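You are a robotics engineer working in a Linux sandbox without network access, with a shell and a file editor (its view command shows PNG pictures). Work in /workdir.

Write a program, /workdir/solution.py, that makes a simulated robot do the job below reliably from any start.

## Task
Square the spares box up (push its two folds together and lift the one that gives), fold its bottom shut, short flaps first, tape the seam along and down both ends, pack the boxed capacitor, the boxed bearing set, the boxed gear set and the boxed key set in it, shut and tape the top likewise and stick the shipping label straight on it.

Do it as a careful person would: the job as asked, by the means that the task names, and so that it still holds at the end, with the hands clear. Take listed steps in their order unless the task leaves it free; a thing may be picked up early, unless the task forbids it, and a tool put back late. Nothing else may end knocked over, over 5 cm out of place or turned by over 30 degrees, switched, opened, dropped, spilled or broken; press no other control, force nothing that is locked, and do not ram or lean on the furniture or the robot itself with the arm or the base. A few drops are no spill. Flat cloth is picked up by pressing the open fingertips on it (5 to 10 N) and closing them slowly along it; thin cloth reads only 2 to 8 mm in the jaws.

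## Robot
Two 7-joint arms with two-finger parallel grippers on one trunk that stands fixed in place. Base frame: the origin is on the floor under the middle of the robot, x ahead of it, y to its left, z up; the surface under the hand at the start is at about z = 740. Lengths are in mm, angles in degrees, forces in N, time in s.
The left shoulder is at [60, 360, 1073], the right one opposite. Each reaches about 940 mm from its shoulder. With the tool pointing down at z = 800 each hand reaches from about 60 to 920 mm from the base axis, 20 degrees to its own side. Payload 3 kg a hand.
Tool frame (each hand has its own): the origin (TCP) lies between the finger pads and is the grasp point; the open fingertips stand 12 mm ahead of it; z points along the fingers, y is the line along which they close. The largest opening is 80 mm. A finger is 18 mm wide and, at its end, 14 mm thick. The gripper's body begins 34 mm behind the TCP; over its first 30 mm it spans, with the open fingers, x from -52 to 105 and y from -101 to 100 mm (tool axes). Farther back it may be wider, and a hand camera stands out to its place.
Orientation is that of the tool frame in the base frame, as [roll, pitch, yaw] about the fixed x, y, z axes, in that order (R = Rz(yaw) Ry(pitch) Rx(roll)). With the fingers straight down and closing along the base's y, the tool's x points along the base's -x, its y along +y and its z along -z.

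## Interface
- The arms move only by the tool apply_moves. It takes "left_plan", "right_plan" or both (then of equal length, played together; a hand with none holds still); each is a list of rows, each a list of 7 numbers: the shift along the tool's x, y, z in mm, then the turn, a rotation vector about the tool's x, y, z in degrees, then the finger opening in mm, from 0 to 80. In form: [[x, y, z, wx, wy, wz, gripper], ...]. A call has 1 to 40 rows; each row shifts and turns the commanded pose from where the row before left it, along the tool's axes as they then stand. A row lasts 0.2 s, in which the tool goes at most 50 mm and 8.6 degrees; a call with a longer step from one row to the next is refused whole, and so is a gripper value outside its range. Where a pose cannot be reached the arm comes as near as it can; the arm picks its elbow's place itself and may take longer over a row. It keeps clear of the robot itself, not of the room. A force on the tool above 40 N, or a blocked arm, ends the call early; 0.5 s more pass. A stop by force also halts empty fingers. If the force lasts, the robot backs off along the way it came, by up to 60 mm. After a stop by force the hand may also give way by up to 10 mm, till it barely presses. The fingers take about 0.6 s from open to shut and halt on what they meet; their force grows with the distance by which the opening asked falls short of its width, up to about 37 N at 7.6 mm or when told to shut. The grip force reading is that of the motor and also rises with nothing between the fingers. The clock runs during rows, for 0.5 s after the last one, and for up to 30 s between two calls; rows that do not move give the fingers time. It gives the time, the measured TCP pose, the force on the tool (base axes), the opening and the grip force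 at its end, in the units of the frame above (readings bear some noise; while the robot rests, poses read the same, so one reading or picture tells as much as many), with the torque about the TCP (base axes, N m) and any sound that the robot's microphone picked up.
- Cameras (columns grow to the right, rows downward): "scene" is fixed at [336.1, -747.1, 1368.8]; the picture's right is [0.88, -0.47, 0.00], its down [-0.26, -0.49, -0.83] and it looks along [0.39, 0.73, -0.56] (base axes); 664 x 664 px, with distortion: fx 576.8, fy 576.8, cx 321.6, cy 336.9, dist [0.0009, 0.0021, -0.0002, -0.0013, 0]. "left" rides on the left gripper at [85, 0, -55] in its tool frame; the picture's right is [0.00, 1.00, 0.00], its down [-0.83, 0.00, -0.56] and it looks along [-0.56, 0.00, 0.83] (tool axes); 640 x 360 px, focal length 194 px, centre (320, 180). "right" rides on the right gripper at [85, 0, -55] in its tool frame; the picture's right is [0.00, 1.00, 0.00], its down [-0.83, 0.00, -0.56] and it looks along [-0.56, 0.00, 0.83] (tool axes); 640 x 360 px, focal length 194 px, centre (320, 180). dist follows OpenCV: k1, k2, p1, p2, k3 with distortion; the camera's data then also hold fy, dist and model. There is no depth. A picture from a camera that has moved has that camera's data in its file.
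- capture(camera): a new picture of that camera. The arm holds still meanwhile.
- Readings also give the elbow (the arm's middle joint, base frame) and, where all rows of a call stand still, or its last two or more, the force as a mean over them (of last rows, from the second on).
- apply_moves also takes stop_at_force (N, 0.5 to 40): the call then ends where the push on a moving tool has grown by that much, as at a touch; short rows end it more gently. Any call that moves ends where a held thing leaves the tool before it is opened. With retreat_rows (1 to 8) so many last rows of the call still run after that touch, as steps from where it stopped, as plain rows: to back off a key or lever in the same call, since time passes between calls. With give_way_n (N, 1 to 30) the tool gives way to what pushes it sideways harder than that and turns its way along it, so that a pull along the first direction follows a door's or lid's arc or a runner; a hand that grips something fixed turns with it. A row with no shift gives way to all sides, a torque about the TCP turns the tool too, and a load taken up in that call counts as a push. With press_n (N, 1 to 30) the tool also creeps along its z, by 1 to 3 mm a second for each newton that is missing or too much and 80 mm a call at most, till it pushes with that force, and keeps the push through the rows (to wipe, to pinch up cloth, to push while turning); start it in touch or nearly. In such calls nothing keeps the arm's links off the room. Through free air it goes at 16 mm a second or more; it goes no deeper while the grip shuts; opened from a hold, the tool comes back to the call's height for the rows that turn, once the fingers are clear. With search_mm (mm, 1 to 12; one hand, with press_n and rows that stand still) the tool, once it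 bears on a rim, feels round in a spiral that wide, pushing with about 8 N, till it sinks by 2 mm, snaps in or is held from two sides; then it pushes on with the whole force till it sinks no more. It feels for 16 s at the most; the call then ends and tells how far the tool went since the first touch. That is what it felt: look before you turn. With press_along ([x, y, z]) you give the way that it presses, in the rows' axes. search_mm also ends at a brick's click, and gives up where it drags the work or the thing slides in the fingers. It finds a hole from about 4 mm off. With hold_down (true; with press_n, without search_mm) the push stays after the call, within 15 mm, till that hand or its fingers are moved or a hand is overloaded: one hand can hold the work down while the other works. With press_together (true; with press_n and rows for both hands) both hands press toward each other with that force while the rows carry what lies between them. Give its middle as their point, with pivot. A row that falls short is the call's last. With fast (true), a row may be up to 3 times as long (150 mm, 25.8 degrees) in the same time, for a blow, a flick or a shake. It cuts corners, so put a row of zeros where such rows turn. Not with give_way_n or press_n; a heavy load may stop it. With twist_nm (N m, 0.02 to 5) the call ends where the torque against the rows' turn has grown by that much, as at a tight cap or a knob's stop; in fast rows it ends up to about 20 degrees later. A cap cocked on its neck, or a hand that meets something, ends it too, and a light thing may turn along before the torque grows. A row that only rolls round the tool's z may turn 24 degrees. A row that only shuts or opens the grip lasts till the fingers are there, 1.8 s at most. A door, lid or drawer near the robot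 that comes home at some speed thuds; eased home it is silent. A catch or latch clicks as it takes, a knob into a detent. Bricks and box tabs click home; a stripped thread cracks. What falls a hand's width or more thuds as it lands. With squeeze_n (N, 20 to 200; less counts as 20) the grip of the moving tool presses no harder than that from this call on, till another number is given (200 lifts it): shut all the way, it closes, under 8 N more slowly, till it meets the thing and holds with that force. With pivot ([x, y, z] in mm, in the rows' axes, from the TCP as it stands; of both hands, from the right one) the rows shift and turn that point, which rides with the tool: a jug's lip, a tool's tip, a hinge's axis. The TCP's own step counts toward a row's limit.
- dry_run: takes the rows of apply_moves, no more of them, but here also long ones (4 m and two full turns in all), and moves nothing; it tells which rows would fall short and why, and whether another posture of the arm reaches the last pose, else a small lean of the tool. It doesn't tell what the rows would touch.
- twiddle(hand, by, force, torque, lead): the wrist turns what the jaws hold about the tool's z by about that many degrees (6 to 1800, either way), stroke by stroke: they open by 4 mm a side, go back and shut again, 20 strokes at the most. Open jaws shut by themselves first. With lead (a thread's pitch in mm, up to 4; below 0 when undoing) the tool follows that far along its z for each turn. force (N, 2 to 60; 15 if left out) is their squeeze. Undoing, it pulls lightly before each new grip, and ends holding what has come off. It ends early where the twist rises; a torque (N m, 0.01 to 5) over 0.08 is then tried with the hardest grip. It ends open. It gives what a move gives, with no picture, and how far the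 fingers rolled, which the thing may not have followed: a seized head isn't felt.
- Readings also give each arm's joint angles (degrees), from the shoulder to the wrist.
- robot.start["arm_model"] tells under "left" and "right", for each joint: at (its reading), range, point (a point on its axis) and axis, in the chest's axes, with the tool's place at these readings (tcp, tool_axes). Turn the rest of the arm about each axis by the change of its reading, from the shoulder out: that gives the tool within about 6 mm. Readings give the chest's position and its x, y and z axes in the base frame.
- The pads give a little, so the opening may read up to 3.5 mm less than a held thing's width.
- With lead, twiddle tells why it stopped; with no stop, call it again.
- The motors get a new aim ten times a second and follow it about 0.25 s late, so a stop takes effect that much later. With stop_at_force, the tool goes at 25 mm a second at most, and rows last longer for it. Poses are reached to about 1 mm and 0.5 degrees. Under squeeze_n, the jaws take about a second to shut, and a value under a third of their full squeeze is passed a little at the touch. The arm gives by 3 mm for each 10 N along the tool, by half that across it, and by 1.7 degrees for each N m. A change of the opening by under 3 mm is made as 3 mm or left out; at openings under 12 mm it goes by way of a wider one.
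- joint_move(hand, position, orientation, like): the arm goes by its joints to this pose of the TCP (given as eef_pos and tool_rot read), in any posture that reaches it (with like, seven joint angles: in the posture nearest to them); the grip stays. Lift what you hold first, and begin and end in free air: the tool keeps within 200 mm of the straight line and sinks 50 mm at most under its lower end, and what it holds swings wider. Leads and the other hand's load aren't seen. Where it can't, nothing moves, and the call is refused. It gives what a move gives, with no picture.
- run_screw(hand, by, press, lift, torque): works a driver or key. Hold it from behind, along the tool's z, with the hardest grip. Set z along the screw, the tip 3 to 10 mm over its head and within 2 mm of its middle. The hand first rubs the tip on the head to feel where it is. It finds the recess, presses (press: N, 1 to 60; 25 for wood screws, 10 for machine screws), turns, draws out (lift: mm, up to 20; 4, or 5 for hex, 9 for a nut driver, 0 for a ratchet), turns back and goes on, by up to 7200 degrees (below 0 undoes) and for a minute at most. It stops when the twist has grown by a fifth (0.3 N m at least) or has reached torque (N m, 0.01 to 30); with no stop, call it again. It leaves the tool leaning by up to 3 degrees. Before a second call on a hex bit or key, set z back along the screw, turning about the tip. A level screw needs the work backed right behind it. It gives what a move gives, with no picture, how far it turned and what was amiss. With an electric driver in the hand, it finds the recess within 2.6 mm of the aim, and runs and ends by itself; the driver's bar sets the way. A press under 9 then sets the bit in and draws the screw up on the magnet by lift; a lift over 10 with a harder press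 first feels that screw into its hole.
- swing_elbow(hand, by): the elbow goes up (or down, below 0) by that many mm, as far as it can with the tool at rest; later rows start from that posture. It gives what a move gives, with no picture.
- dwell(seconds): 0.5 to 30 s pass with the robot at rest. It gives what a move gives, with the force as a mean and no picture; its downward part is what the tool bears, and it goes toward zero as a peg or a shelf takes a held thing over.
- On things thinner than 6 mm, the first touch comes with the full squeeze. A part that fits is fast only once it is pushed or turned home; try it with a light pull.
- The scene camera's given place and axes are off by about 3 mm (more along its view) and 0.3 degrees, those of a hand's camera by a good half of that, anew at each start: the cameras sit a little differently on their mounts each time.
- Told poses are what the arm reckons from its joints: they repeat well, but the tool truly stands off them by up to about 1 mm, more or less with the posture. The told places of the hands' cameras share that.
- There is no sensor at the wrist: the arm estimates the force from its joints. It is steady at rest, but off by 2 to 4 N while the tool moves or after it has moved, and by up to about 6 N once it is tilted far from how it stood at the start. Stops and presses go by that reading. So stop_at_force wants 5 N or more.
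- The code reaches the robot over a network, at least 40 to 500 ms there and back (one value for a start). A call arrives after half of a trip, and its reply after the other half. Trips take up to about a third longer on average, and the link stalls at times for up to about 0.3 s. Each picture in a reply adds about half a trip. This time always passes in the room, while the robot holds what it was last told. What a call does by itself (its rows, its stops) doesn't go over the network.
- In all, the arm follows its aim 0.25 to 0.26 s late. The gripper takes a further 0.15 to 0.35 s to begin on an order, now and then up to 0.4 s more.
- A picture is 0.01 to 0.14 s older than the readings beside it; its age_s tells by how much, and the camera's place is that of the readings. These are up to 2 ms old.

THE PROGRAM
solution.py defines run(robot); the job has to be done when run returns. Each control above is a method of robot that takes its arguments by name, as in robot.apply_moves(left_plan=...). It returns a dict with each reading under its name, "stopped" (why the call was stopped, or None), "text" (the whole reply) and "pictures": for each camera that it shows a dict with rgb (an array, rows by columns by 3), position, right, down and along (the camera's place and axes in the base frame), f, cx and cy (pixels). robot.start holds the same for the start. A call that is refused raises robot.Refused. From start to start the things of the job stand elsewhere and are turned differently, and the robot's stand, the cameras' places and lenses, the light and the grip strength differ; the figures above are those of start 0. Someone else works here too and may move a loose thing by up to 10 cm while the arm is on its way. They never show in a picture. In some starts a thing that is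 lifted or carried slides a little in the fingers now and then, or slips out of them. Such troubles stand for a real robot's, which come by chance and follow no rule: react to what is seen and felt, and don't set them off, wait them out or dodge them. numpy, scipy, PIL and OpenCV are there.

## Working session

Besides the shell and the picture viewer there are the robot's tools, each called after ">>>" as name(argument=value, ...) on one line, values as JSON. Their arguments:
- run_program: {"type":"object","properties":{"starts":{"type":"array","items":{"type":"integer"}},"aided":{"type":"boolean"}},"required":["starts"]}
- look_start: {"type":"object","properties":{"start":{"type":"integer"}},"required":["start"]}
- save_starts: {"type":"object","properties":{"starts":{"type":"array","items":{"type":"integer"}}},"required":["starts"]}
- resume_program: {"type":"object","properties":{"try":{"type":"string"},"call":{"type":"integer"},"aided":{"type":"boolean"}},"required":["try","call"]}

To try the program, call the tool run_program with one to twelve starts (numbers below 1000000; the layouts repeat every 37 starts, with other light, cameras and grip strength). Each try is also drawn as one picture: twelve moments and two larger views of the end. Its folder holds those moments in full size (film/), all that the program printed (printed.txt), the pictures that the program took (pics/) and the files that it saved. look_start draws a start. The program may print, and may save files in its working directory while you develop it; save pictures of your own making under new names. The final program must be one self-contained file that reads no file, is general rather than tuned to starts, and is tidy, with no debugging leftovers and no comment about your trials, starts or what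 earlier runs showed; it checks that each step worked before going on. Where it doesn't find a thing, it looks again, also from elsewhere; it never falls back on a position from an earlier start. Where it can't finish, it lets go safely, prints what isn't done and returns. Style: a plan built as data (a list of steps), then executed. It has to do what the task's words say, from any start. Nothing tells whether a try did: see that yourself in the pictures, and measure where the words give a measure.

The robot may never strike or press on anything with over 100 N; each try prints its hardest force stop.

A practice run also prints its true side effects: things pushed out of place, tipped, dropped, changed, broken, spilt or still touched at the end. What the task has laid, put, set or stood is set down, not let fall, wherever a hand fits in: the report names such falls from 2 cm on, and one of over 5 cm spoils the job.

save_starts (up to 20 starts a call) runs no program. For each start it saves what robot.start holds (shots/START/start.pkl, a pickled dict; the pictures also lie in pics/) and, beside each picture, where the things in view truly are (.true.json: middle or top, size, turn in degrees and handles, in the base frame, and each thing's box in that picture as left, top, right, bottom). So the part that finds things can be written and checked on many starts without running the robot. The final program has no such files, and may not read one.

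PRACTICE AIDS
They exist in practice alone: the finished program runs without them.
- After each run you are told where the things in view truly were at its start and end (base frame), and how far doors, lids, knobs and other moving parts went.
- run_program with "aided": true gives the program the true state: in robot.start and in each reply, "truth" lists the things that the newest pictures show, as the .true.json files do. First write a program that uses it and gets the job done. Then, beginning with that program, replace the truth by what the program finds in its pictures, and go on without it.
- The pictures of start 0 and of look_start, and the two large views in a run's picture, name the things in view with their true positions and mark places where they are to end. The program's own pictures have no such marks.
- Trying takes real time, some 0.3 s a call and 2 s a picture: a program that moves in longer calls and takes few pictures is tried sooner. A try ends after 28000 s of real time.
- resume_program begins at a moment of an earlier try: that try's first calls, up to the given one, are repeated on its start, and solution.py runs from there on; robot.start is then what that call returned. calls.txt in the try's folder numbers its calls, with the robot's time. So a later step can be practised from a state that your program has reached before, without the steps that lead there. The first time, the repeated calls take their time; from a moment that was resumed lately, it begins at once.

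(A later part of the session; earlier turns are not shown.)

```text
truly, at the start (base frame, mm): spares box middle [630.0, -75.0, 742.0], turned -87.0 degrees; boxed capacitor middle [834.0, 227.0, 767.0], turned 135.0 degrees; spares box inside top [585.0, -78.0, 818.0], turned -87.0 degrees; boxed bearing set middle [761.0, 299.0, 766.0], turned 141.0 degrees; boxed gear set middle [762.0, 150.0, 769.0], turned 131.0 degrees; boxed key set middle [683.0, 214.0, 765.0], turned 147.0 degrees; shipping label middle [853.0, -293.0, 815.0], turned -75.0 degrees; spares box back wall middle [638.0, -225.0, 751.0], turned to 178.0 degrees (shut 90.0, open 0.0); spares box back bottom flap middle [549.0, -230.0, 751.0], turned to 0.0 degrees (shut 90.0, open 0.0); spares box right wall middle [640.0, -260.0, 744.0], turned to 2.0 degrees (shut 90.0, open 0.0); spares box right bottom flap middle [555.0, -265.0, 744.0], turned to -0.0 degrees (shut 90.0, open 0.0); spares box back top flap middle [727.0, -220.0, 751.0], turned to 0.0 degrees (shut 90.0, open 0.0); spares box front bottom flap middle [541.0, -80.0, 742.0], turned to 0.0 degrees (shut 90.0, open 0.0); spares box left wall middle [628.0, -40.0, 748.0], turned to 2.0 degrees (shut 90.0, open 0.0); spares box right top flap middle [725.0, -255.0, 744.0], turned to -0.0 degrees (shut 90.0, open 0.0); spares box left bottom flap middle [543.0, -45.0, 748.0], turned to 0.0 degrees (shut 90.0, open 0.0)
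truly, at the end (base frame, mm): spares box middle [581.0, -131.0, 792.0], turned 173.0 degrees; shipping label middle [587.0, -87.0, 845.0], turned -98.0 degrees; spares box front top flap middle [586.0, -94.0, 843.0], turned to 90.2 degrees (shut 90.0, open 0.0); spares box back top flap middle [596.0, -17.0, 843.0], turned to 90.2 degrees (shut 90.0, open 0.0); spares box right top flap middle [518.0, -46.0, 839.0], turned to 89.9 degrees (shut 90.0, open 0.0); spares box left top flap middle [664.0, -64.0, 839.0], turned to 89.9 degrees (shut 90.0, open 0.0); spares box back wall middle [600.0, 21.0, 792.0], turned to 90.2 degrees (shut 90.0, open 0.0); spares box right wall middle [480.0, -41.0, 792.0], turned to 89.8 degrees (shut 90.0, open 0.0); spares box left wall middle [702.0, -69.0, 792.0], turned to 89.8 degrees (shut 90.0, open 0.0); spares box front bottom flap middle [586.0, -94.0, 742.0], turned to 90.0 degrees (shut 90.0, open 0.0); picking board middle [760.0, 219.0, 746.0], turned 138.0 degrees
truly, parts that move: spares box back wall turns from 90 (shut) to 0 (open) degrees: 178 at the start, 45 to 178 on the way, 90.2 at the end; spares box back bottom flap turns from 90 (shut) to 0 (open) degrees: 0 at the start, -9.1 to 90.1 on the way, 90 at the end; spares box right wall turns from 90 (shut) to 0 (open) degrees: 2 at the start, 2 to 135 on the way, 89.8 at the end; spares box right bottom flap turns from 90 (shut) to 0 (open) degrees: -0 at the start, -0.1 to 114.7 on the way, 89.7 at the end; spares box back top flap turns from 90 (shut) to 0 (open) degrees: 0 at the start, -60.8 to 90.3 on the way, 90.2 at the end; spares box front bottom flap turns from 90 (shut) to 0 (open) degrees: 0 at the start, -0.7 to 90.3 on the way, 90 at the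 end; spares box left wall turns from 90 (shut) to 0 (open) degrees: 2 at the start, 2 to 135 on the way, 89.8 at the end; spares box right top flap turns from 90 (shut) to 0 (open) degrees: -0 at the start, -1.9 to 114.4 on the way, 89.9 at the end
pack the key set: the left hand stopped (stopped in row 5 (left hand): the held thing left the tool; the commanded pose is now the measured one)
end 24@441 stick the labe t1034 e[-1.2 1.8 -0.5] [ 90 90 108 92]/89.8 [90 90 90 90]

start 11: the program ran to its end; ended at 1164 s after 470 calls; force stops 0; side effects: none; picture: runs/067_start11/film.png
truly, at the start (base frame, mm): spares box middle [686.0, -75.0, 742.0], turned -101.0 degrees; boxed capacitor middle [808.0, 199.0, 767.0], turned 79.0 degrees; spares box inside top [642.0, -66.0, 818.0], turned -101.0 degrees; boxed bearing set middle [828.0, 299.0, 766.0], turned 85.0 degrees; boxed gear set middle [705.0, 216.0, 769.0], turned 74.0 degrees; boxed key set middle [714.0, 317.0, 765.0], turned 91.0 degrees; shipping label middle [901.0, -320.0, 815.0], turned -79.0 degrees; spares box back bottom flap middle [570.0, -205.0, 751.0], turned to 0.0 degrees (shut 90.0, open 0.0); spares box right bottom flap middle [567.0, -240.0, 744.0], turned to -0.0 degrees (shut 90.0, open 0.0); picking board middle [761.0, 256.0, 746.0], turned 82.0 degrees; spares box back wall middle [657.0, -222.0, 751.0], turned to 178.0 degrees (shut 90.0, open 0.0); spares box right wall middle [650.0, -257.0, 744.0], turned to 2.0 degrees (shut 90.0, open 0.0); spares box front bottom flap middle [599.0, -58.0, 742.0], turned to 0.0 degrees (shut 90.0, open 0.0); red tape gun middle [667.0, -408.0, 769.0], turned -4.0 degrees; spares box back top flap middle [744.0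, -240.0, 751.0], turned to 0.0 degrees (shut 90.0, open 0.0); spares box left bottom flap middle [610.0, -24.0, 748.0], turned to 0.0 degrees (shut 90.0, open 0.0)
truly, at the end (base frame, mm): spares box middle [615.0, -102.0, 792.0], turned -177.0 degrees; shipping label middle [615.0, -58.0, 845.0], turned -87.0 degrees; spares box back top flap middle [609.0, 13.0, 843.0], turned to 90.2 degrees (shut 90.0, open 0.0); spares box front top flap middle [613.0, -64.0, 843.0], turned to 90.3 degrees (shut 90.0, open 0.0); spares box right top flap middle [538.0, -30.0, 839.0], turned to 90.0 degrees (shut 90.0, open 0.0); spares box left top flap middle [685.0, -22.0, 839.0], turned to 90.0 degrees (shut 90.0, open 0.0); spares box back wall middle [607.0, 51.0, 792.0], turned to 89.9 degrees (shut 90.0, open 0.0); spares box right wall middle [499.0, -32.0, 792.0], turned to 90.1 degrees (shut 90.0, open 0.0); spares box left wall middle [723.0, -19.0, 792.0], turned to 90.1 degrees (shut 90.0, open 0.0); picking board middle [761.0, 256.0, 746.0], turned 82.0 degrees
truly, parts that move: spares box back bottom flap turns from 90 (shut) to 0 (open) degrees: 0 at the start, -9.5 to 90.3 on the way, 90 at the end; spares box right bottom flap turns from 90 (shut) to 0 (open) degrees: -0 at the start, -0.7 to 114.7 on the way, 89.7 at the end; spares box back wall turns from 90 (shut) to 0 (open) degrees: 178 at the start, 45.6 to 178 on the way, 89.9 at the end; spares box right wall turns from 90 (shut) to 0 (open) degrees: 2 at the start, 2 to 134.4 on the way, 90.1 at the end; spares box front bottom flap turns from 90 (shut) to 0 (open) degrees: 0 at the start, -0.6 to 90.3 on the way, 90 at the end; spares box back top flap turns from 90 (shut) to 0 (open)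 degrees: 0 at the start, -61 to 90.3 on the way, 90.2 at the end; spares box left bottom flap turns from 90 (shut) to 0 (open) degrees: 0 at the start, -2.5 to 114.9 on the way, 89.7 at the end; spares box left wall turns from 90 (shut) to 0 (open) degrees: 2 at the start, 2 to 134.4 on the way, 90.1 at the end
pack the bearing set: the left hand stopped (stopped in row 4 (left hand): the held thing left the tool; the commanded pose is now the measured one)
end 24@449 stick the labe t1163 e[-0.9 1.1 0.2] [90 90 80 78]/90.1 [90 90 90 90]

start 12: the program ran to its end; ended at 1160 s after 466 calls; force stops 0; side effects: none; picture: runs/067_start12/film.png
truly, at the start (base frame, mm): spares box middle [672.0, -16.0, 742.0], turned -91.0 degrees; boxed capacitor middle [815.0, 426.0, 767.0], turned -133.0 degrees; spares box inside top [628.0, -16.0, 818.0], turned -91.0 degrees; boxed bearing set middle [746.0, 351.0, 766.0], turned -127.0 degrees; boxed gear set middle [894.0, 357.0, 769.0], turned -138.0 degrees; boxed key set middle [833.0, 276.0, 765.0], turned -121.0 degrees; shipping label middle [928.0, -318.0, 815.0], turned -77.0 degrees; spares box back bottom flap middle [582.0, -165.0, 751.0], turned to 0.0 degrees (shut 90.0, open 0.0); spares box right bottom flap middle [586.0, -201.0, 744.0], turned to -0.0 degrees (shut 90.0, open 0.0); spares box back wall middle [671.0, -166.0, 751.0], turned to 178.0 degrees (shut 90.0, open 0.0); spares box front bottom flap middle [584.0, -15.0, 742.0], turned to 0.0 degrees (shut 90.0, open 0.0); spares box left bottom flap middle [588.0, 20.0, 748.0], turned to 0.0 degrees (shut 90.0, open 0.0); spares box right wall middle [670.0, -202.0, 744.0], turned to 2.0 degrees (shut 90.0, open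 0.0); spares box left wall middle [673.0, 19.0, 748.0], turned to 2.0 degrees (shut 90.0, open 0.0); spares box back top flap middle [760.0, -167.0, 751.0], turned to 0.0 degrees (shut 90.0, open 0.0); spares box right top flap middle [755.0, -202.0, 744.0], turned to -0.0 degrees (shut 90.0, open 0.0)
truly, at the end (base frame, mm): spares box middle [614.0, -88.0, 792.0], turned -177.0 degrees; shipping label middle [609.0, -41.0, 845.0], turned -88.0 degrees; spares box front top flap middle [612.0, -50.0, 843.0], turned to 90.2 degrees (shut 90.0, open 0.0); spares box back top flap middle [608.0, 28.0, 843.0], turned to 90.2 degrees (shut 90.0, open 0.0); spares box right top flap middle [537.0, -14.0, 839.0], turned to 89.9 degrees (shut 90.0, open 0.0); spares box left top flap middle [684.0, -8.0, 839.0], turned to 89.9 degrees (shut 90.0, open 0.0); spares box back wall middle [607.0, 66.0, 792.0], turned to 90.2 degrees (shut 90.0, open 0.0); spares box right wall middle [499.0, -16.0, 792.0], turned to 89.8 degrees (shut 90.0, open 0.0); spares box left wall middle [722.0, -6.0, 792.0], turned to 89.8 degrees (shut 90.0, open 0.0)
truly, parts that move: spares box back bottom flap turns from 90 (shut) to 0 (open) degrees: 0 at the start, -9.4 to 90.3 on the way, 90 at the end; spares box right bottom flap turns from 90 (shut) to 0 (open) degrees: -0 at the start, -1.5 to 115.6 on the way, 89.7 at the end; spares box back wall turns from 90 (shut) to 0 (open) degrees: 178 at the start, 45.4 to 178 on the way, 90.2 at the end; spares box front bottom flap turns from 90 (shut) to 0 (open) degrees: 0 at the start, -0.5 to 90.3 on the way, 90 at the end; spares box left bottom flap turns from 90 (shut) to 0 (open) degrees: 0 at the start, -2.2 to 114.4 on the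 way, 89.7 at the end; spares box right wall turns from 90 (shut) to 0 (open) degrees: 2 at the start, 2 to 134.6 on the way, 89.8 at the end; spares box left wall turns from 90 (shut) to 0 (open) degrees: 2 at the start, 2 to 134.6 on the way, 89.8 at the end; spares box back top flap turns from 90 (shut) to 0 (open) degrees: 0 at the start, -60.7 to 90.3 on the way, 90.2 at the end
pack the capacitor: the left hand stopped (stopped in row 4 (left hand): the held thing left the tool; the commanded pose is now the measured one)
end 24@445 stick the labe t1159 e[-0.8 2. -0.3] [91 90 78 76]/89.8 [90 90 90 90]

start 19: the program ran to its end; ended at 538 s after 259 calls; force stops 0; side effects: none; picture: runs/067_start19/film.png
truly, at the start (base frame, mm): spares box middle [604.0, -53.0, 742.0], turned -108.0 degrees; boxed capacitor middle [739.0, 406.0, 767.0], turned 145.0 degrees; spares box inside top [562.0, -39.0, 818.0], turned -108.0 degrees; boxed bearing set middle [656.0, 464.0, 766.0], turned 150.0 degrees; boxed gear set middle [681.0, 318.0, 769.0], turned 140.0 degrees; boxed key set middle [592.0, 368.0, 765.0], turned 157.0 degrees; shipping label middle [837.0, -269.0, 815.0], turned -90.0 degrees; spares box back wall middle [559.0, -195.0, 751.0], turned to 178.0 degrees (shut 90.0, open 0.0); spares box back bottom flap middle [474.0, -168.0, 751.0], turned to 0.0 degrees (shut 90.0, open 0.0); spares box right wall middle [548.0, -229.0, 744.0], turned to 2.0 degrees (shut 90.0, open 0.0); spares box back top flap middle [643.0, -222.0, 751.0], turned to 0.0 degrees (shut 90.0, open 0.0); picking board middle [667.0, 386.0, 746.0], turned 148.0 degrees; spares box right bottom flap middle [467.0, -203.0, 744.0], turned to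 -0.0 degrees (shut 90.0, open 0.0); spares box left wall middle [615.0, -19.0, 748.0], turned to 2.0 degrees (shut 90.0, open 0.0); spares box right top flap middle [629.0, -255.0, 744.0], turned to -0.0 degrees (shut 90.0, open 0.0); spares box front bottom flap middle [520.0, -26.0, 742.0], turned to 0.0 degrees (shut 90.0, open 0.0)
truly, at the end (base frame, mm): spares box middle [521.0, 25.0, 792.0], turned 149.0 degrees; boxed capacitor middle [692.0, 386.0, 767.0], turned 144.0 degrees; spares box inside top [561.0, 90.0, 748.0], turned 149.0 degrees; boxed bearing set middle [656.0, 464.0, 766.0], turned 150.0 degrees; boxed gear set middle [684.0, 317.0, 769.0], turned 147.0 degrees; boxed key set middle [592.0, 368.0, 765.0], turned 157.0 degrees; shipping label middle [837.0, -269.0, 815.0], turned -90.0 degrees; spares box front top flap middle [511.0, 8.0, 876.0], turned to -31.6 degrees (shut 90.0, open 0.0); spares box back top flap middle [611.0, 173.0, 875.0], turned to -31.8 degrees (shut 90.0, open 0.0); spares box right top flap middle [465.0, 148.0, 877.0], turned to 0.0 degrees (shut 90.0, open 0.0); spares box left top flap middle [656.0, 33.0, 877.0], turned to 0.0 degrees (shut 90.0, open 0.0); spares box back wall middle [600.0, 156.0, 792.0], turned to 90.1 degrees (shut 90.0, open 0.0); spares box right wall middle [465.0, 148.0, 792.0], turned to 89.9 degrees (shut 90.0, open 0.0); spares box left wall middle [656.0, 33.0, 792.0], turned to 89.9 degrees (shut 90.0, open 0.0); spares box right bottom flap middle [498.0, 129.0, 746.0], turned to 89.9 degrees (shut 90.0, open 0.0); spares box front bottom flap middle [541.0, 57.0, 742.0], turned to 90.2 degrees (shut 90.0, open 0.0)
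truly, parts that move: spares box back wall turns from 90 (shut) to 0 (open) degrees: 178 at the start, 45 to 178 on the way, 90.1 at the end; spares box back bottom flap turns from 90 (shut) to 0 (open) degrees: 0 at the start, -9.6 to 90.3 on the way, 90.2 at the end; spares box right wall turns from 90 (shut) to 0 (open) degrees: 2 at the start, 2 to 135 on the way, 89.9 at the end; spares box back top flap turns from 90 (shut) to 0 (open) degrees: 0 at the start, -60.8 to 4.2 on the way, -31.8 at the end; spares box right bottom flap turns from 90 (shut) to 0 (open) degrees: -0 at the start, -1.2 to 114.5 on the way, 89.9 at the end; spares box left wall turns from 90 (shut) to 0 (open) degrees: 2 at the start, 2 to 135 on the way, 89.9 at the end; spares box right top flap turns from 90 (shut) to 0 (open) degrees: -0 at the start, -0 to -0 on the way, 0 at the end; spares box front bottom flap turns from 90 (shut) to 0 (open) degrees: 0 at the start, -0.6 to 90.3 on the way, 90.2 at the end
pack the capacitor: the hand met the capacitor instead of taking it
pack the capacitor: the hand missed the capacitor
pack the capacitor: the hand missed the capacitor
pack the capacitor: the hand missed the capacitor
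pack the capacitor: the hand missed the capacitor
FAILED 12@190 pack the capac t538 e[ 0.  0.4 -0.9] [ 91  0 -31 -29]/89.9 [0 0 -32 -32]

start 20: the program ran to its end; ended at 1128 s after 459 calls; force stops 1, the hardest at 40 N; side effects: none; picture: runs/067_start20/film.png
truly, at the start (base frame, mm): boxed capacitor middle [772.0, 370.0, 767.0], turned 178.0 degrees; spares box inside top [580.0, -120.0, 818.0], turned -90.0 degrees; boxed bearing set middle [670.0, 373.0, 766.0], turned -176.0 degrees; boxed gear set middle [772.0, 265.0, 769.0], turned 173.0 degrees; boxed key set middle [670.0, 258.0, 765.0], turned -170.0 degrees; shipping label middle [849.0, -345.0, 815.0], turned -90.0 degrees; spares box back bottom flap middle [536.0, -270.0, 751.0], turned to 0.0 degrees (shut 90.0, open 0.0); spares box right bottom flap middle [540.0, -305.0, 744.0], turned to -0.0 degrees (shut 90.0, open 0.0); spares box front bottom flap middle [536.0, -120.0, 742.0], turned to 0.0 degrees (shut 90.0, open 0.0); spares box back wall middle [625.0, -270.0, 751.0], turned to 178.0 degrees (shut 90.0, open 0.0); spares box left bottom flap middle [540.0, -85.0, 748.0], turned to 0.0 degrees (shut 90.0, open 0.0); spares box right wall middle [625.0, -305.0, 744.0], turned to 2.0 degrees (shut 90.0, open 0.0); spares box left wall middle [625.0, -85.0, 748.0], turned to 2.0 degrees (shut 90.0, open 0.0); spares box back top flap middle [714.0, -270.0, 751.0], turned to 0.0 degrees (shut 90.0, open 0.0); spares box right top flap middle [710.0, -305.0, 744.0], turned to -0.0 degrees (shut 90.0, open 0.0); spares box front top flap middle [714.0, -120.0, 742.0], turned to 0.0 degrees (shut 90.0, open 0.0)
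truly, at the end (base frame, mm): spares box middle [595.0, -21.0, 792.0], turned -180.0 degrees; shipping label middle [596.0, 23.0, 845.0], turned -90.0 degrees; spares box front top flap middle [595.0, 17.0, 843.0], turned to 90.1 degrees (shut 90.0, open 0.0); spares box back top flap middle [593.0, 95.0, 843.0], turned to 90.2 degrees (shut 90.0, open 0.0); spares box right top flap middle [520.0, 56.0, 839.0], turned to 89.9 degrees (shut 90.0, open 0.0); spares box left top flap middle [668.0, 56.0, 839.0], turned to 89.9 degrees (shut 90.0, open 0.0); spares box back wall middle [593.0, 133.0, 792.0], turned to 90.8 degrees (shut 90.0, open 0.0); spares box right wall middle [482.0, 56.0, 792.0], turned to 89.2 degrees (shut 90.0, open 0.0); spares box left wall middle [706.0, 57.0, 792.0], turned to 89.2 degrees (shut 90.0, open 0.0); picking board middle [723.0, 314.0, 746.0], turned -179.0 degrees
truly, parts that move: spares box back bottom flap turns from 90 (shut) to 0 (open) degrees: 0 at the start, -9.4 to 90.3 on the way, 90 at the end; spares box right bottom flap turns from 90 (shut) to 0 (open) degrees: -0 at the start, -0.4 to 114.5 on the way, 89.7 at the end; spares box front bottom flap turns from 90 (shut) to 0 (open) degrees: 0 at the start, -0.4 to 90.3 on the way, 90 at the end; spares box back wall turns from 90 (shut) to 0 (open) degrees: 178 at the start, 46.1 to 178 on the way, 90.8 at the end; spares box left bottom flap turns from 90 (shut) to 0 (open) degrees: 0 at the start, -4.3 to 115.2 on the way, 89.7 at the end; spares box right wall turns from 90 (shut) to 0 (open) degrees: 2 at the start, 2 to 133.9 on the way, 89.2 at the end; spares box left wall turns from 90 (shut) to 0 (open) degrees: 2 at the start, 2 to 133.9 on the way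, 89.2 at the end; spares box back top flap turns from 90 (shut) to 0 (open) degrees: 0 at the start, -60.5 to 90.3 on the way, 90.2 at the end
peel the label off: the right hand stopped (stopped in row 3 (right hand): the force on the tool passed its limit at 40 N (the readings are from after the stop); the commanded pose is now the measured one)
end 24@438 stick the labe t1127 e[-0.6 4.  0.5] [90 90 82 83]/89.2 [90 90 90 90]

start 22: the program ran to its end; ended at 1031 s after 463 calls; force stops 0; side effects: none; picture: runs/067_start22/film.png
truly, at the start (base frame, mm): spares box middle [649.0, -137.0, 742.0], turned -106.0 degrees; boxed capacitor middle [719.0, 281.0, 767.0], turned 178.0 degrees; spares box inside top [606.0, -125.0, 818.0], turned -106.0 degrees; boxed bearing set middle [617.0, 285.0, 766.0], turned -177.0 degrees; boxed gear set middle [719.0, 176.0, 769.0], turned 173.0 degrees; boxed key set middle [617.0, 169.0, 765.0], turned -170.0 degrees; shipping label middle [849.0, -395.0, 815.0], turned -90.0 degrees; spares box back bottom flap middle [523.0, -257.0, 751.0], turned to 0.0 degrees (shut 90.0, open 0.0); spares box back wall middle [608.0, -281.0, 751.0], turned to 178.0 degrees (shut 90.0, open 0.0); spares box right bottom flap middle [517.0, -292.0, 744.0], turned to -0.0 degrees (shut 90.0, open 0.0); spares box front bottom flap middle [564.0, -113.0, 742.0], turned to 0.0 degrees (shut 90.0, open 0.0); spares box left bottom flap middle [577.0, -80.0, 748.0], turned to 0.0 degrees (shut 90.0, open 0.0); spares box back top flap middle [694.0, -305.0, 751.0], turned to 0.0 degrees (shut 90.0, open 0.0); spares box left wall middle [659.0, -103.0, 748.0], turned to 2.0 degrees (shut 90.0, open 0.0);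 picking board middle [670.0, 225.0, 746.0], turned -179.0 degrees; spares box front top flap middle [735.0, -161.0, 742.0], turned to 0.0 degrees (shut 90.0, open 0.0)
truly, at the end (base frame, mm): spares box middle [610.0, -119.0, 792.0], turned -176.0 degrees; shipping label middle [849.0, -395.0, 815.0], turned -90.0 degrees; spares box left top flap middle [678.0, -37.0, 839.0], turned to 90.0 degrees (shut 90.0, open 0.0); spares box left wall middle [716.0, -34.0, 792.0], turned to 89.9 degrees (shut 90.0, open 0.0); spares box front top flap middle [607.0, -81.0, 843.0], turned to 90.3 degrees (shut 90.0, open 0.0); spares box back top flap middle [601.0, -4.0, 843.0], turned to 90.3 degrees (shut 90.0, open 0.0); spares box back wall middle [598.0, 34.0, 792.0], turned to 90.1 degrees (shut 90.0, open 0.0); spares box right top flap middle [531.0, -48.0, 839.0], turned to 90.0 degrees (shut 90.0, open 0.0); red tape gun middle [947.0, 7.0, 769.0], turned -134.0 degrees; spares box right wall middle [493.0, -51.0, 792.0], turned to 89.9 degrees (shut 90.0, open 0.0); picking board middle [670.0, 225.0, 746.0], turned -179.0 degrees; packing leaflet middle [1100.0, -194.0, 873.0], turned -91.0 degrees; label feeder middle [875.0, -395.0, 777.0], turned -90.0 degrees
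truly, parts that move: spares box back bottom flap turns from 90 (shut) to 0 (open) degrees: 0 at the start, -7.2 to 90.3 on the way, 90 at the end; spares box back wall turns from 90 (shut) to 0 (open) degrees: 178 at the start, 45 to 178 on the way, 90.1 at the end; spares box right bottom flap turns from 90 (shut) to 0 (open) degrees: -0 at the start, -1.3 to 114.5 on the way, 89.7 at the end; spares box front bottom flap turns from 90 (shut) to 0 (open) degrees: 0 at the start, -0.5 to 90.3 on the way, 90 at the end; spares box left bottom flap turns from 90 (shut) to 0 (open) degrees: 0 at the start, -1.8 to 115 on the way, 89.7 at the end; spares box back top flap turns from 90 (shut) to 0 (open) degrees: 0 at the start, -61.4 to 90.3 on the way, 90.3 at the end; spares box left wall turns from 90 (shut) to 0 (open) degrees: 2 at the start, 2 to 135 on the way, 89.9 at the end; spares box front top flap turns from 90 (shut) to 0 (open) degrees: 0 at the start, -60.4 to 90.3 on the way, 90.3 at the end
tape the top: the right hand stopped (stopped in row 28 (right hand): the held thing left the tool; the commanded pose is now the measured one)
tape the top: the right hand stopped (out of reach)
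FAILED 21@335 tape the top t1030 e[-0.4 0.7 0.3] [90 90 80 79]/89.9 [90 90 90 90]

start 23: the program ran to its end; ended at 1026 s after 468 calls; force stops 0; side effects: none; picture: runs/067_start23/film.png
truly, at the start (base frame, mm): spares box middle [517.0, -184.0, 742.0], turned 24.0 degrees; boxed capacitor middle [578.0, 221.0, 767.0], turned 147.0 degrees; spares box inside top [535.0, -225.0, 818.0], turned 24.0 degrees; boxed bearing set middle [492.0, 276.0, 766.0], turned 153.0 degrees; boxed gear set middle [524.0, 131.0, 769.0], turned 143.0 degrees; boxed key set middle [433.0, 177.0, 765.0], turned 159.0 degrees; shipping label middle [760.0, -425.0, 815.0], turned -79.0 degrees; spares box left bottom flap middle [519.0, -276.0, 748.0], turned to 0.0 degrees (shut 90.0, open 0.0); spares box front bottom flap middle [553.0, -266.0, 742.0], turned to 0.0 degrees (shut 90.0, open 0.0); spares box left wall middle [485.0, -198.0, 748.0], turned to 2.0 degrees (shut 90.0, open 0.0); red tape gun middle [533.0, -564.0, 769.0], turned -6.0 degrees; spares box back bottom flap middle [690.0, -206.0, 751.0], turned to 0.0 degrees (shut 90.0, open 0.0); spares box left top flap middle [451.0, -121.0, 748.0], turned to 0.0 degrees (shut 90.0, open 0.0); spares box back top flap middle [619.0, -43.0, 751.0], turned to 0.0 degrees (shut 90.0, open 0.0); picking board middle [507.0, 198.0, 746.0], turned 150.0 degrees; spares box front top flap middle [481.0, -103.0, 742.0], turned to 0.0 degrees (shut 90.0, open 0.0)
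truly, at the end (base frame, mm): spares box middle [623.0, -178.0, 792.0], turned -178.0 degrees; shipping label middle [622.0, -133.0, 845.0], turned -88.0 degrees; spares box front top flap middle [621.0, -140.0, 843.0], turned to 90.1 degrees (shut 90.0, open 0.0); spares box back top flap middle [618.0, -63.0, 843.0], turned to 90.1 degrees (shut 90.0, open 0.0); spares box right top flap middle [546.0, -104.0, 839.0], turned to 89.8 degrees (shut 90.0, open 0.0); spares box left top flap middle [693.0, -99.0, 839.0], turned to 89.8 degrees (shut 90.0, open 0.0); spares box back wall middle [616.0, -25.0, 792.0], turned to 90.6 degrees (shut 90.0, open 0.0); spares box right wall middle [508.0, -105.0, 792.0], turned to 89.4 degrees (shut 90.0, open 0.0); picking board middle [507.0, 198.0, 746.0], turned 150.0 degrees; label feeder middle [785.0, -420.0, 777.0], turned -79.0 degrees
truly, parts that move: spares box left bottom flap turns from 90 (shut) to 0 (open) degrees: 0 at the start, -2.5 to 114.3 on the way, 89.7 at the end; spares box front bottom flap turns from 90 (shut) to 0 (open) degrees: 0 at the start, -1.4 to 90.3 on the way, 90 at the end; spares box left wall turns from 90 (shut) to 0 (open) degrees: 2 at the start, 2 to 132.8 on the way, 89.4 at the end; spares box back bottom flap turns from 90 (shut) to 0 (open) degrees: 0 at the start, -10.2 to 90.1 on the way, 90 at the end; spares box left top flap turns from 90 (shut) to 0 (open) degrees: 0 at the start, -0.8 to 114.2 on the way, 89.8 at the end; spares box back top flap turns from 90 (shut) to 0 (open) degrees: 0 at the start, -60.7 to 90.1 on the way, 90.1 at the end; spares box front top flap turns from 90 (shut) to 0 (open) degrees: 0 at the start, -60.9 to 90.1 on the way, 90.1 at the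 end; spares box back wall turns from 90 (shut) to 0 (open) degrees: 178 at the start, 47.2 to 178 on the way, 90.6 at the end
end 24@446 stick the labe t1026 e[1.9 0.1 0. ] [90 90 83 82]/89.4 [90 90 90 90]

start 24: the program ran to its end; ended at 1041 s after 439 calls; force stops 0; side effects: none; picture: runs/067_start24/film.png
truly, at the start (base frame, mm): spares box middle [572.0, 68.0, 742.0], turned -82.0 degrees; boxed capacitor middle [773.0, 292.0, 767.0], turned 84.0 degrees; spares box inside top [528.0, 62.0, 818.0], turned -82.0 degrees; boxed bearing set middle [784.0, 393.0, 766.0], turned 89.0 degrees; boxed gear set middle [668.0, 300.0, 769.0], turned 79.0 degrees; boxed key set middle [669.0, 402.0, 765.0], turned 95.0 degrees; shipping label middle [842.0, -171.0, 815.0], turned -109.0 degrees; spares box right top flap middle [682.0, -103.0, 744.0], turned to -0.0 degrees (shut 90.0, open 0.0); spares box back top flap middle [681.0, -68.0, 751.0], turned to 0.0 degrees (shut 90.0, open 0.0); spares box right wall middle [598.0, -115.0, 744.0], turned to 2.0 degrees (shut 90.0, open 0.0); spares box back wall middle [593.0, -80.0, 751.0], turned to 178.0 degrees (shut 90.0, open 0.0); label feeder middle [867.0, -180.0, 777.0], turned -109.0 degrees; spares box right bottom flap middle [513.0, -126.0, 744.0], turned to -0.0 degrees (shut 90.0, open 0.0); spares box back bottom flap middle [505.0, -92.0, 751.0], turned to 0.0 degrees (shut 90.0, open 0.0); red tape gun middle [626.0, -356.0, 769.0], turned -7.0 degrees; spares box front top flap middle [660.0, 81.0, 742.0], turned to 0.0 degrees (shut 90.0, open 0.0)
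truly, at the end (base frame, mm): spares box middle [567.0, 52.0, 792.0], turned 179.0 degrees; shipping label middle [566.0, 98.0, 845.0], turned -91.0 degrees; spares box front top flap middle [568.0, 91.0, 843.0], turned to 90.3 degrees (shut 90.0, open 0.0); spares box back top flap middle [565.0, 168.0, 843.0], turned to 90.2 degrees (shut 90.0, open 0.0); spares box right top flap middle [493.0, 131.0, 839.0], turned to 90.0 degrees (shut 90.0, open 0.0); spares box left top flap middle [640.0, 128.0, 839.0], turned to 90.0 degrees (shut 90.0, open 0.0); spares box back wall middle [566.0, 206.0, 792.0], turned to 91.3 degrees (shut 90.0, open 0.0); spares box right wall middle [455.0, 131.0, 792.0], turned to 88.7 degrees (shut 90.0, open 0.0); spares box left wall middle [678.0, 128.0, 792.0], turned to 88.7 degrees (shut 90.0, open 0.0); spares box front bottom flap middle [568.0, 91.0, 742.0], turned to 90.0 degrees (shut 90.0, open 0.0); picking board middle [721.0, 345.0, 746.0], turned 86.0 degrees
truly, parts that move: spares box right top flap turns from 90 (shut) to 0 (open) degrees: -0 at the start, -1.5 to 114.2 on the way, 90 at the end; spares box back top flap turns from 90 (shut) to 0 (open) degrees: 0 at the start, -60.8 to 90.3 on the way, 90.2 at the end; spares box right wall turns from 90 (shut) to 0 (open) degrees: 2 at the start, 2 to 134 on the way, 88.7 at the end; spares box back wall turns from 90 (shut) to 0 (open) degrees: 178 at the start, 46 to 178 on the way, 91.3 at the end; spares box right bottom flap turns from 90 (shut) to 0 (open) degrees: -0 at the start, -1.5 to 114.6 on the way, 89.7 at the end; spares box back bottom flap turns from 90 (shut) to 0 (open) degrees: 0 at the start, -9 to 90.3 on the way, 90 at the end; spares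 box front top flap turns from 90 (shut) to 0 (open) degrees: 0 at the start, -60.7 to 90.3 on the way, 90.3 at the end; spares box left bottom flap turns from 90 (shut) to 0 (open) degrees: 0 at the start, -3.1 to 114.6 on the way, 89.7 at the end
end 24@418 stick the labe t1040 e[-0.  3.1 0.8] [91 90 83 80]/88.7 [90 90 90 90]

start 25: the program ran to its end; ended at 1144 s after 448 calls; force stops 0; side effects: none; picture: runs/067_start25/film.png
truly, at the start (base frame, mm): spares box middle [620.0, -88.0, 742.0], turned -39.0 degrees; boxed capacitor middle [678.0, 333.0, 767.0], turned 148.0 degrees; spares box inside top [592.0, -123.0, 818.0], turned -39.0 degrees; boxed bearing set middle [592.0, 387.0, 766.0], turned 153.0 degrees; boxed gear set middle [625.0, 242.0, 769.0], turned 143.0 degrees; boxed key set middle [534.0, 288.0, 765.0], turned 160.0 degrees; shipping label middle [854.0, -305.0, 815.0], turned -101.0 degrees; picking board middle [608.0, 309.0, 746.0], turned 151.0 degrees; spares box left bottom flap middle [539.0, -132.0, 748.0], turned to 0.0 degrees (shut 90.0, open 0.0); spares box front bottom flap middle [564.0, -157.0, 742.0], turned to 0.0 degrees (shut 90.0, open 0.0); spares box back bottom flap middle [680.0, -252.0, 751.0], turned to 0.0 degrees (shut 90.0, open 0.0); spares box left wall middle [593.0, -66.0, 748.0], turned to 2.0 degrees (shut 90.0, open 0.0); spares box back wall middle [736.0, -183.0, 751.0], turned to 178.0 degrees (shut 90.0, open 0.0); spares box left top flap middle [646.0, 0.0, 748.0], turned to 0.0 degrees (shut 90.0, open 0.0); spares box front top flap middle [676.0, -20.0, 742.0], turned to 0.0 degrees (shut 90.0, open 0.0); spares box back top flap middle [792.0, -114.0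, 751.0], turned to 0.0 degrees (shut 90.0, open 0.0)
truly, at the end (base frame, mm): spares box middle [593.0, -65.0, 792.0], turned -180.0 degrees; shipping label middle [594.0, -19.0, 845.0], turned -90.0 degrees; spares box front top flap middle [592.0, -27.0, 843.0], turned to 90.2 degrees (shut 90.0, open 0.0); spares box back top flap middle [591.0, 51.0, 843.0], turned to 90.1 degrees (shut 90.0, open 0.0); spares box right top flap middle [518.0, 12.0, 839.0], turned to 89.9 degrees (shut 90.0, open 0.0); spares box left top flap middle [665.0, 13.0, 839.0], turned to 89.9 degrees (shut 90.0, open 0.0); spares box back wall middle [591.0, 89.0, 792.0], turned to 90.3 degrees (shut 90.0, open 0.0); spares box right wall middle [480.0, 11.0, 792.0], turned to 89.7 degrees (shut 90.0, open 0.0); spares box left wall middle [703.0, 13.0, 792.0], turned to 89.7 degrees (shut 90.0, open 0.0); picking board middle [608.0, 309.0, 746.0], turned 151.0 degrees
truly, parts that move: spares box left bottom flap turns from 90 (shut) to 0 (open) degrees: 0 at the start, -2.5 to 115.1 on the way, 89.7 at the end; spares box front bottom flap turns from 90 (shut) to 0 (open) degrees: 0 at the start, -1.4 to 90.3 on the way, 90 at the end; spares box back bottom flap turns from 90 (shut) to 0 (open) degrees: 0 at the start, -8.4 to 90.3 on the way, 90 at the end; spares box left wall turns from 90 (shut) to 0 (open) degrees: 2 at the start, 2 to 134.4 on the way, 89.7 at the end; spares box back wall turns from 90 (shut) to 0 (open) degrees: 178 at the start, 45.6 to 178 on the way, 90.3 at the end; spares box left top flap turns from 90 (shut) to 0 (open) degrees: 0 at the start, 0 to 115.3 on the way, 89.9 at the end; spares box front top flap turns from 90 (shut) to 0 (open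) degrees: 0 at the start, -60.9 to 90.3 on the way, 90.2 at the end; spares box back top flap turns from 90 (shut) to 0 (open) degrees: 0 at the start, -61 to 90.1 on the way, 90.1 at the end
end 24@427 stick the labe t1143 e[-1.8 1.8 0.2] [91 90 77 76]/89.7 [90 90 90 90]
```

```bash
cd /workdir; for s in 0 9 11 12; do echo "=== $s"; grep -n "left the tool" runs/067_start$s/log.txt | cut -c1-250; cat runs/067_start$s/steps.txt | sed -n 12,18p; done; awk '/^== 14/,/^== 15/' runs/067_start0/log.txt | grep -v "fit " | cut -c1-230
```

```text
=== 0
434:252 t579.6 apply_moves take_part:1703<pack:1731<outcome:1896 | l [617.7 347.9 841.1] F[1.5 2.  0.1] w36.7 | r [ 469.6 -440.3 1099.9] F[ 2.8 -0.2  0.6] w79.9 STOP stopped in row 4 (left hand): the held thing left the tool; the commanded pose is no
435:      >> stopped in row 4 (left hand): the held thing left the tool; the commanded pose is now the measured one
11@184 open it wide t455 e[-3.  1.3 -0.6] [ 92  0 -35 -32]/90.0 [0 1 -32 -32]
12@199 pack the capac t510 e[-2.7 1.5 -0.7] [ 92  1 -34 -33]/90.0 [0 1 -32 -32]
13@222 pack the beari t561 e[-2.5 0.6 -0.7] [ 92  1 -34 -32]/90.0 [0 -2 -32 -32]
14@243 pack the gear  t587 e[-2.6 0.8 -0.8] [ 92  1 -35 -32]/90.0 [0 -2 -32 -32]
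15@258 pack the key s t638 e[-2.  0.8 -0.8] [ 91  1 -34 -32]/90.0 [0 -2 -32 -32]
16@279 turn the box c t661 e[-0.3 0.6 0.1] [ 89  3 -9 -10]/90.0 [0 -2 -11 -11]
17@291 fold the short t697 e[0.4 0.7 0.5] [ 89 65 -10 -10]/90.0 [68 69 -11 -11]
=== 9
478:265 t605.7 apply_moves cross:750<travel:772<lower_part:1716 | l [ 663.7  222.7 1019.2] F[ 0.7  0.7 -2.6] w19.1 | r [ 469.7 -440.3 1100.9] F[-0.5 -1.2  1.6] w79.9 STOP stopped in row 5 (left hand): the held thing left the tool; the commanded pose 
480:      >> stopped in row 5 (left hand): the held thing left the tool; the commanded pose is now the measured one
11@170 open it wide t422 e[-4.3 1.4 -0.4] [ 92  2 -23 -31]/89.9 [0 0 -32 -32]
12@185 pack the capac t477 e[-3.8 1.5 -0.5] [ 91  3 -25 -31]/89.9 [0 0 -32 -32]
13@208 pack the beari t526 e[-2.7 2.5 -0.8] [ 91  0 -31 -30]/89.9 [0 -2 -32 -32]
14@229 pack the gear  t580 e[-2.8 2.1 -0.6] [ 91  0 -31 -30]/89.9 [0 -2 -32 -32]
15@252 pack the key s t684 e[-2.  2.1 -0.7] [ 91  0 -31 -29]/89.9 [0 -2 -32 -32]
16@303 turn the box c t704 e[-2.  1.9 0.7] [ 88  3 -11 -8]/89.9 [0 -2 -12 -12]
17@313 fold the short t739 e[-1.5 1.5 0.8] [ 89 65 -11 -8]/89.9 [69 68 -12 -12]
=== 11
378:226 t556.7 apply_moves take_part:1703<pack:1731<outcome:1896 | l [827.5 313.6 842.5] F[ 0.   0.4 -0.6] w31.6 | r [ 470.4 -440.  1100.7] F[-1.2 -2.8  0.8] w79.9 STOP stopped in row 4 (left hand): the held thing left the tool; the commanded pose is
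379:      >> stopped in row 4 (left hand): the held thing left the tool; the commanded pose is now the measured one
793:444 t1102.0 apply_moves take_label:1783<outcome:1896<attempt:1907 | l [ 470.   339.9 1099.7] F[-2.5 -0.1 -0.4] w79.9 | r [ 860.4 -327.   836.6] F[-0.2 -2.2  0.8] w5.1 STOP stopped in row 4 (right hand): the held thing left the tool; the commanded
794:      >> stopped in row 4 (right hand): the held thing left the tool; the commanded pose is now the measured one
11@179 open it wide t473 e[-0.5 0.6 -0.8] [ 91  1 -31 -31]/90.1 [0 0 -32 -32]
12@194 pack the capac t533 e[-0.5 0.7 -0.8] [ 91  1 -31 -31]/90.1 [0 0 -32 -32]
13@217 pack the beari t648 e[-1.3 1.7 -0.2] [ 91  0 -31 -31]/90.1 [0 -1 -32 -32]
14@264 pack the gear  t710 e[-1.3 0.9 -0.3] [ 90  0 -31 -31]/90.1 [0 -1 -32 -32]
15@287 pack the key s t766 e[-0.6 1.2 -0.5] [ 91  0 -31 -31]/90.1 [0 -1 -32 -32]
16@308 turn the box c t789 e[-0.4 0.4 -0.4] [ 89  1 -11 -10]/90.1 [0 -1 -12 -12]
17@318 fold the short t828 e[-0.4 0. -0.1] [ 89 65 -11 -10]/90.1 [69 68 -12 -12]
=== 12
317:195 t485.5 apply_moves take_part:1703<pack:1731<outcome:1896 | l [799.9 410.1 843.5] F[-1.4 -0.6 -0.8] w36.7 | r [ 471.3 -441.4 1099.9] F[ 0.5  0.8 -0.4] w79.6 STOP stopped in row 4 (left hand): the held thing left the tool; the commanded pose is
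318:      >> stopped in row 4 (left hand): the held thing left the tool; the commanded pose is now the measured one
11@174 open it wide t462 e[-2.4 1.9 -0.1] [ 92  1 -35 -32]/89.8 [0 0 -32 -32]
12@186 pack the capac t599 e[-2.6 2. -0.1] [ 92  1 -35 -32]/89.8 [0 0 -32 -32]
13@243 pack the beari t659 e[-2.2 2.1 -0.8] [ 92  0 -35 -32]/89.8 [0 -1 -32 -32]
14@266 pack the gear  t721 e[-1.5 1.6 -0.3] [ 91 -1 -34 -32]/89.8 [0 -2 -32 -32]
15@289 pack the key s t780 e[-1.3 2.1 -1.1] [ 92 -1 -35 -32]/89.8 [0 -2 -32 -32]
16@312 turn the box c t803 e[-0.4 0.8 0.2] [ 89  3 -11 -10]/89.8 [0 -2 -11 -10]
17@322 fold the short t841 e[-0.3 0.5 0.4] [ 89 62 -11 -10]/89.8 [68 68 -11 -10]
== 14 pack the gear set
244 t564.0 apply_moves cross:750<travel:772<park:786 | l [ 532.    97.7 1110.2] F[-0.5  1.4  1. ] w79.9 | r [ 469.5 -440.3 1099.9] F[ 1.5 -1.   0.6] w79.9
245 t567.9 apply_moves cross:750<travel:772<peer:791 | l [607.9 273.5 930.1] F[0.9 2.4 0.8] w79.9 | r [ 469.3 -440.5 1099.9] F[ 1.1 -0.3  0.7] w79.9
246 t567.9 capture look:671<peer:792<see_part:961 left
247 t571.5 apply_moves cross:750<travel:772<peer:791 | l [619.5 346.9 907.7] F[0.3 0.8 1.7] w79.9 | r [ 469.2 -440.5 1100. ] F[ 1.8 -0.4  1. ] w79.9
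248 t571.5 capture look:671<peer:792<see_part:961 left
249 t573.6 apply_moves take_part:1700<pack:1731<outcome:1896 | l [618.1 347.5 822.9] F[-0.2  1.   0.3] w72.0 | r [ 469.3 -440.4 1099.9] F[ 1.9 -0.2  0.7] w79.9
250 t575.7 apply_moves take:873<take_part:1702<pack:1731 | l [618.  347.4 787.5] F[0.6 0.9 1.4] w72.0 | r [ 469.5 -440.4 1099.9] F[ 1.8 -0.2  0.9] w79.9
251 t578.2 apply_moves grip:723<take:875<take_part:1702 | l [618.  347.4 787.6] F[0.6 0.9 1.4] w46.4 | r [ 469.5 -440.4 1099.9] F[1.9 0.  0.9] w79.9
252 t579.6 apply_moves take_part:1703<pack:1731<outcome:1896 | l [617.7 347.9 841.1] F[1.5 2.  0.1] w36.7 | r [ 469.6 -440.3 1099.9] F[ 2.8 -0.2  0.6] w79.9 STOP stopped in row 4 (left hand): the held thing left the tool; the comm
      >> stopped in row 4 (left hand): the held thing left the tool; the commanded pose is now the measured one
253 t581.3 apply_moves grip:723<get_clear:1882<outcome:1901 | l [617.6 347.9 841.2] F[1.4 1.5 0.4] w43.6 | r [ 469.5 -440.4 1099.9] F[ 2.8 -0.3  0.6] w79.9
254 t582.5 apply_moves get_clear:1886<outcome:1901<attempt:1907 | l [619.7 346.5 871.1] F[0.9 2.2 0.4] w43.6 | r [ 469.4 -440.3 1099.9] F[ 3.2 -0.6  1. ] w79.9
255 t584.2 apply_moves rise:734<get_clear:1887<outcome:1901 | l [ 619.3  346.7 1060.2] F[0.1 1.7 0.7] w43.6 | r [ 469.6 -440.3 1099.8] F[3.4 0.  1.2] w79.9
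256 t587.1 apply_moves cross:750<travel:772<peer:791 | l [ 528.9   96.6 1109.5] F[ 0.9  1.2 -0.1] w79.6 | r [ 529.3 -151.8 1109.6] F[ 2.4 -0.2  1.6] w79.9
257 t587.1 capture look:671<peer:792<views_of:905 left
258 t587.1 capture look:671<peer:792<views_of:905 right
== 15 pack the key set
```

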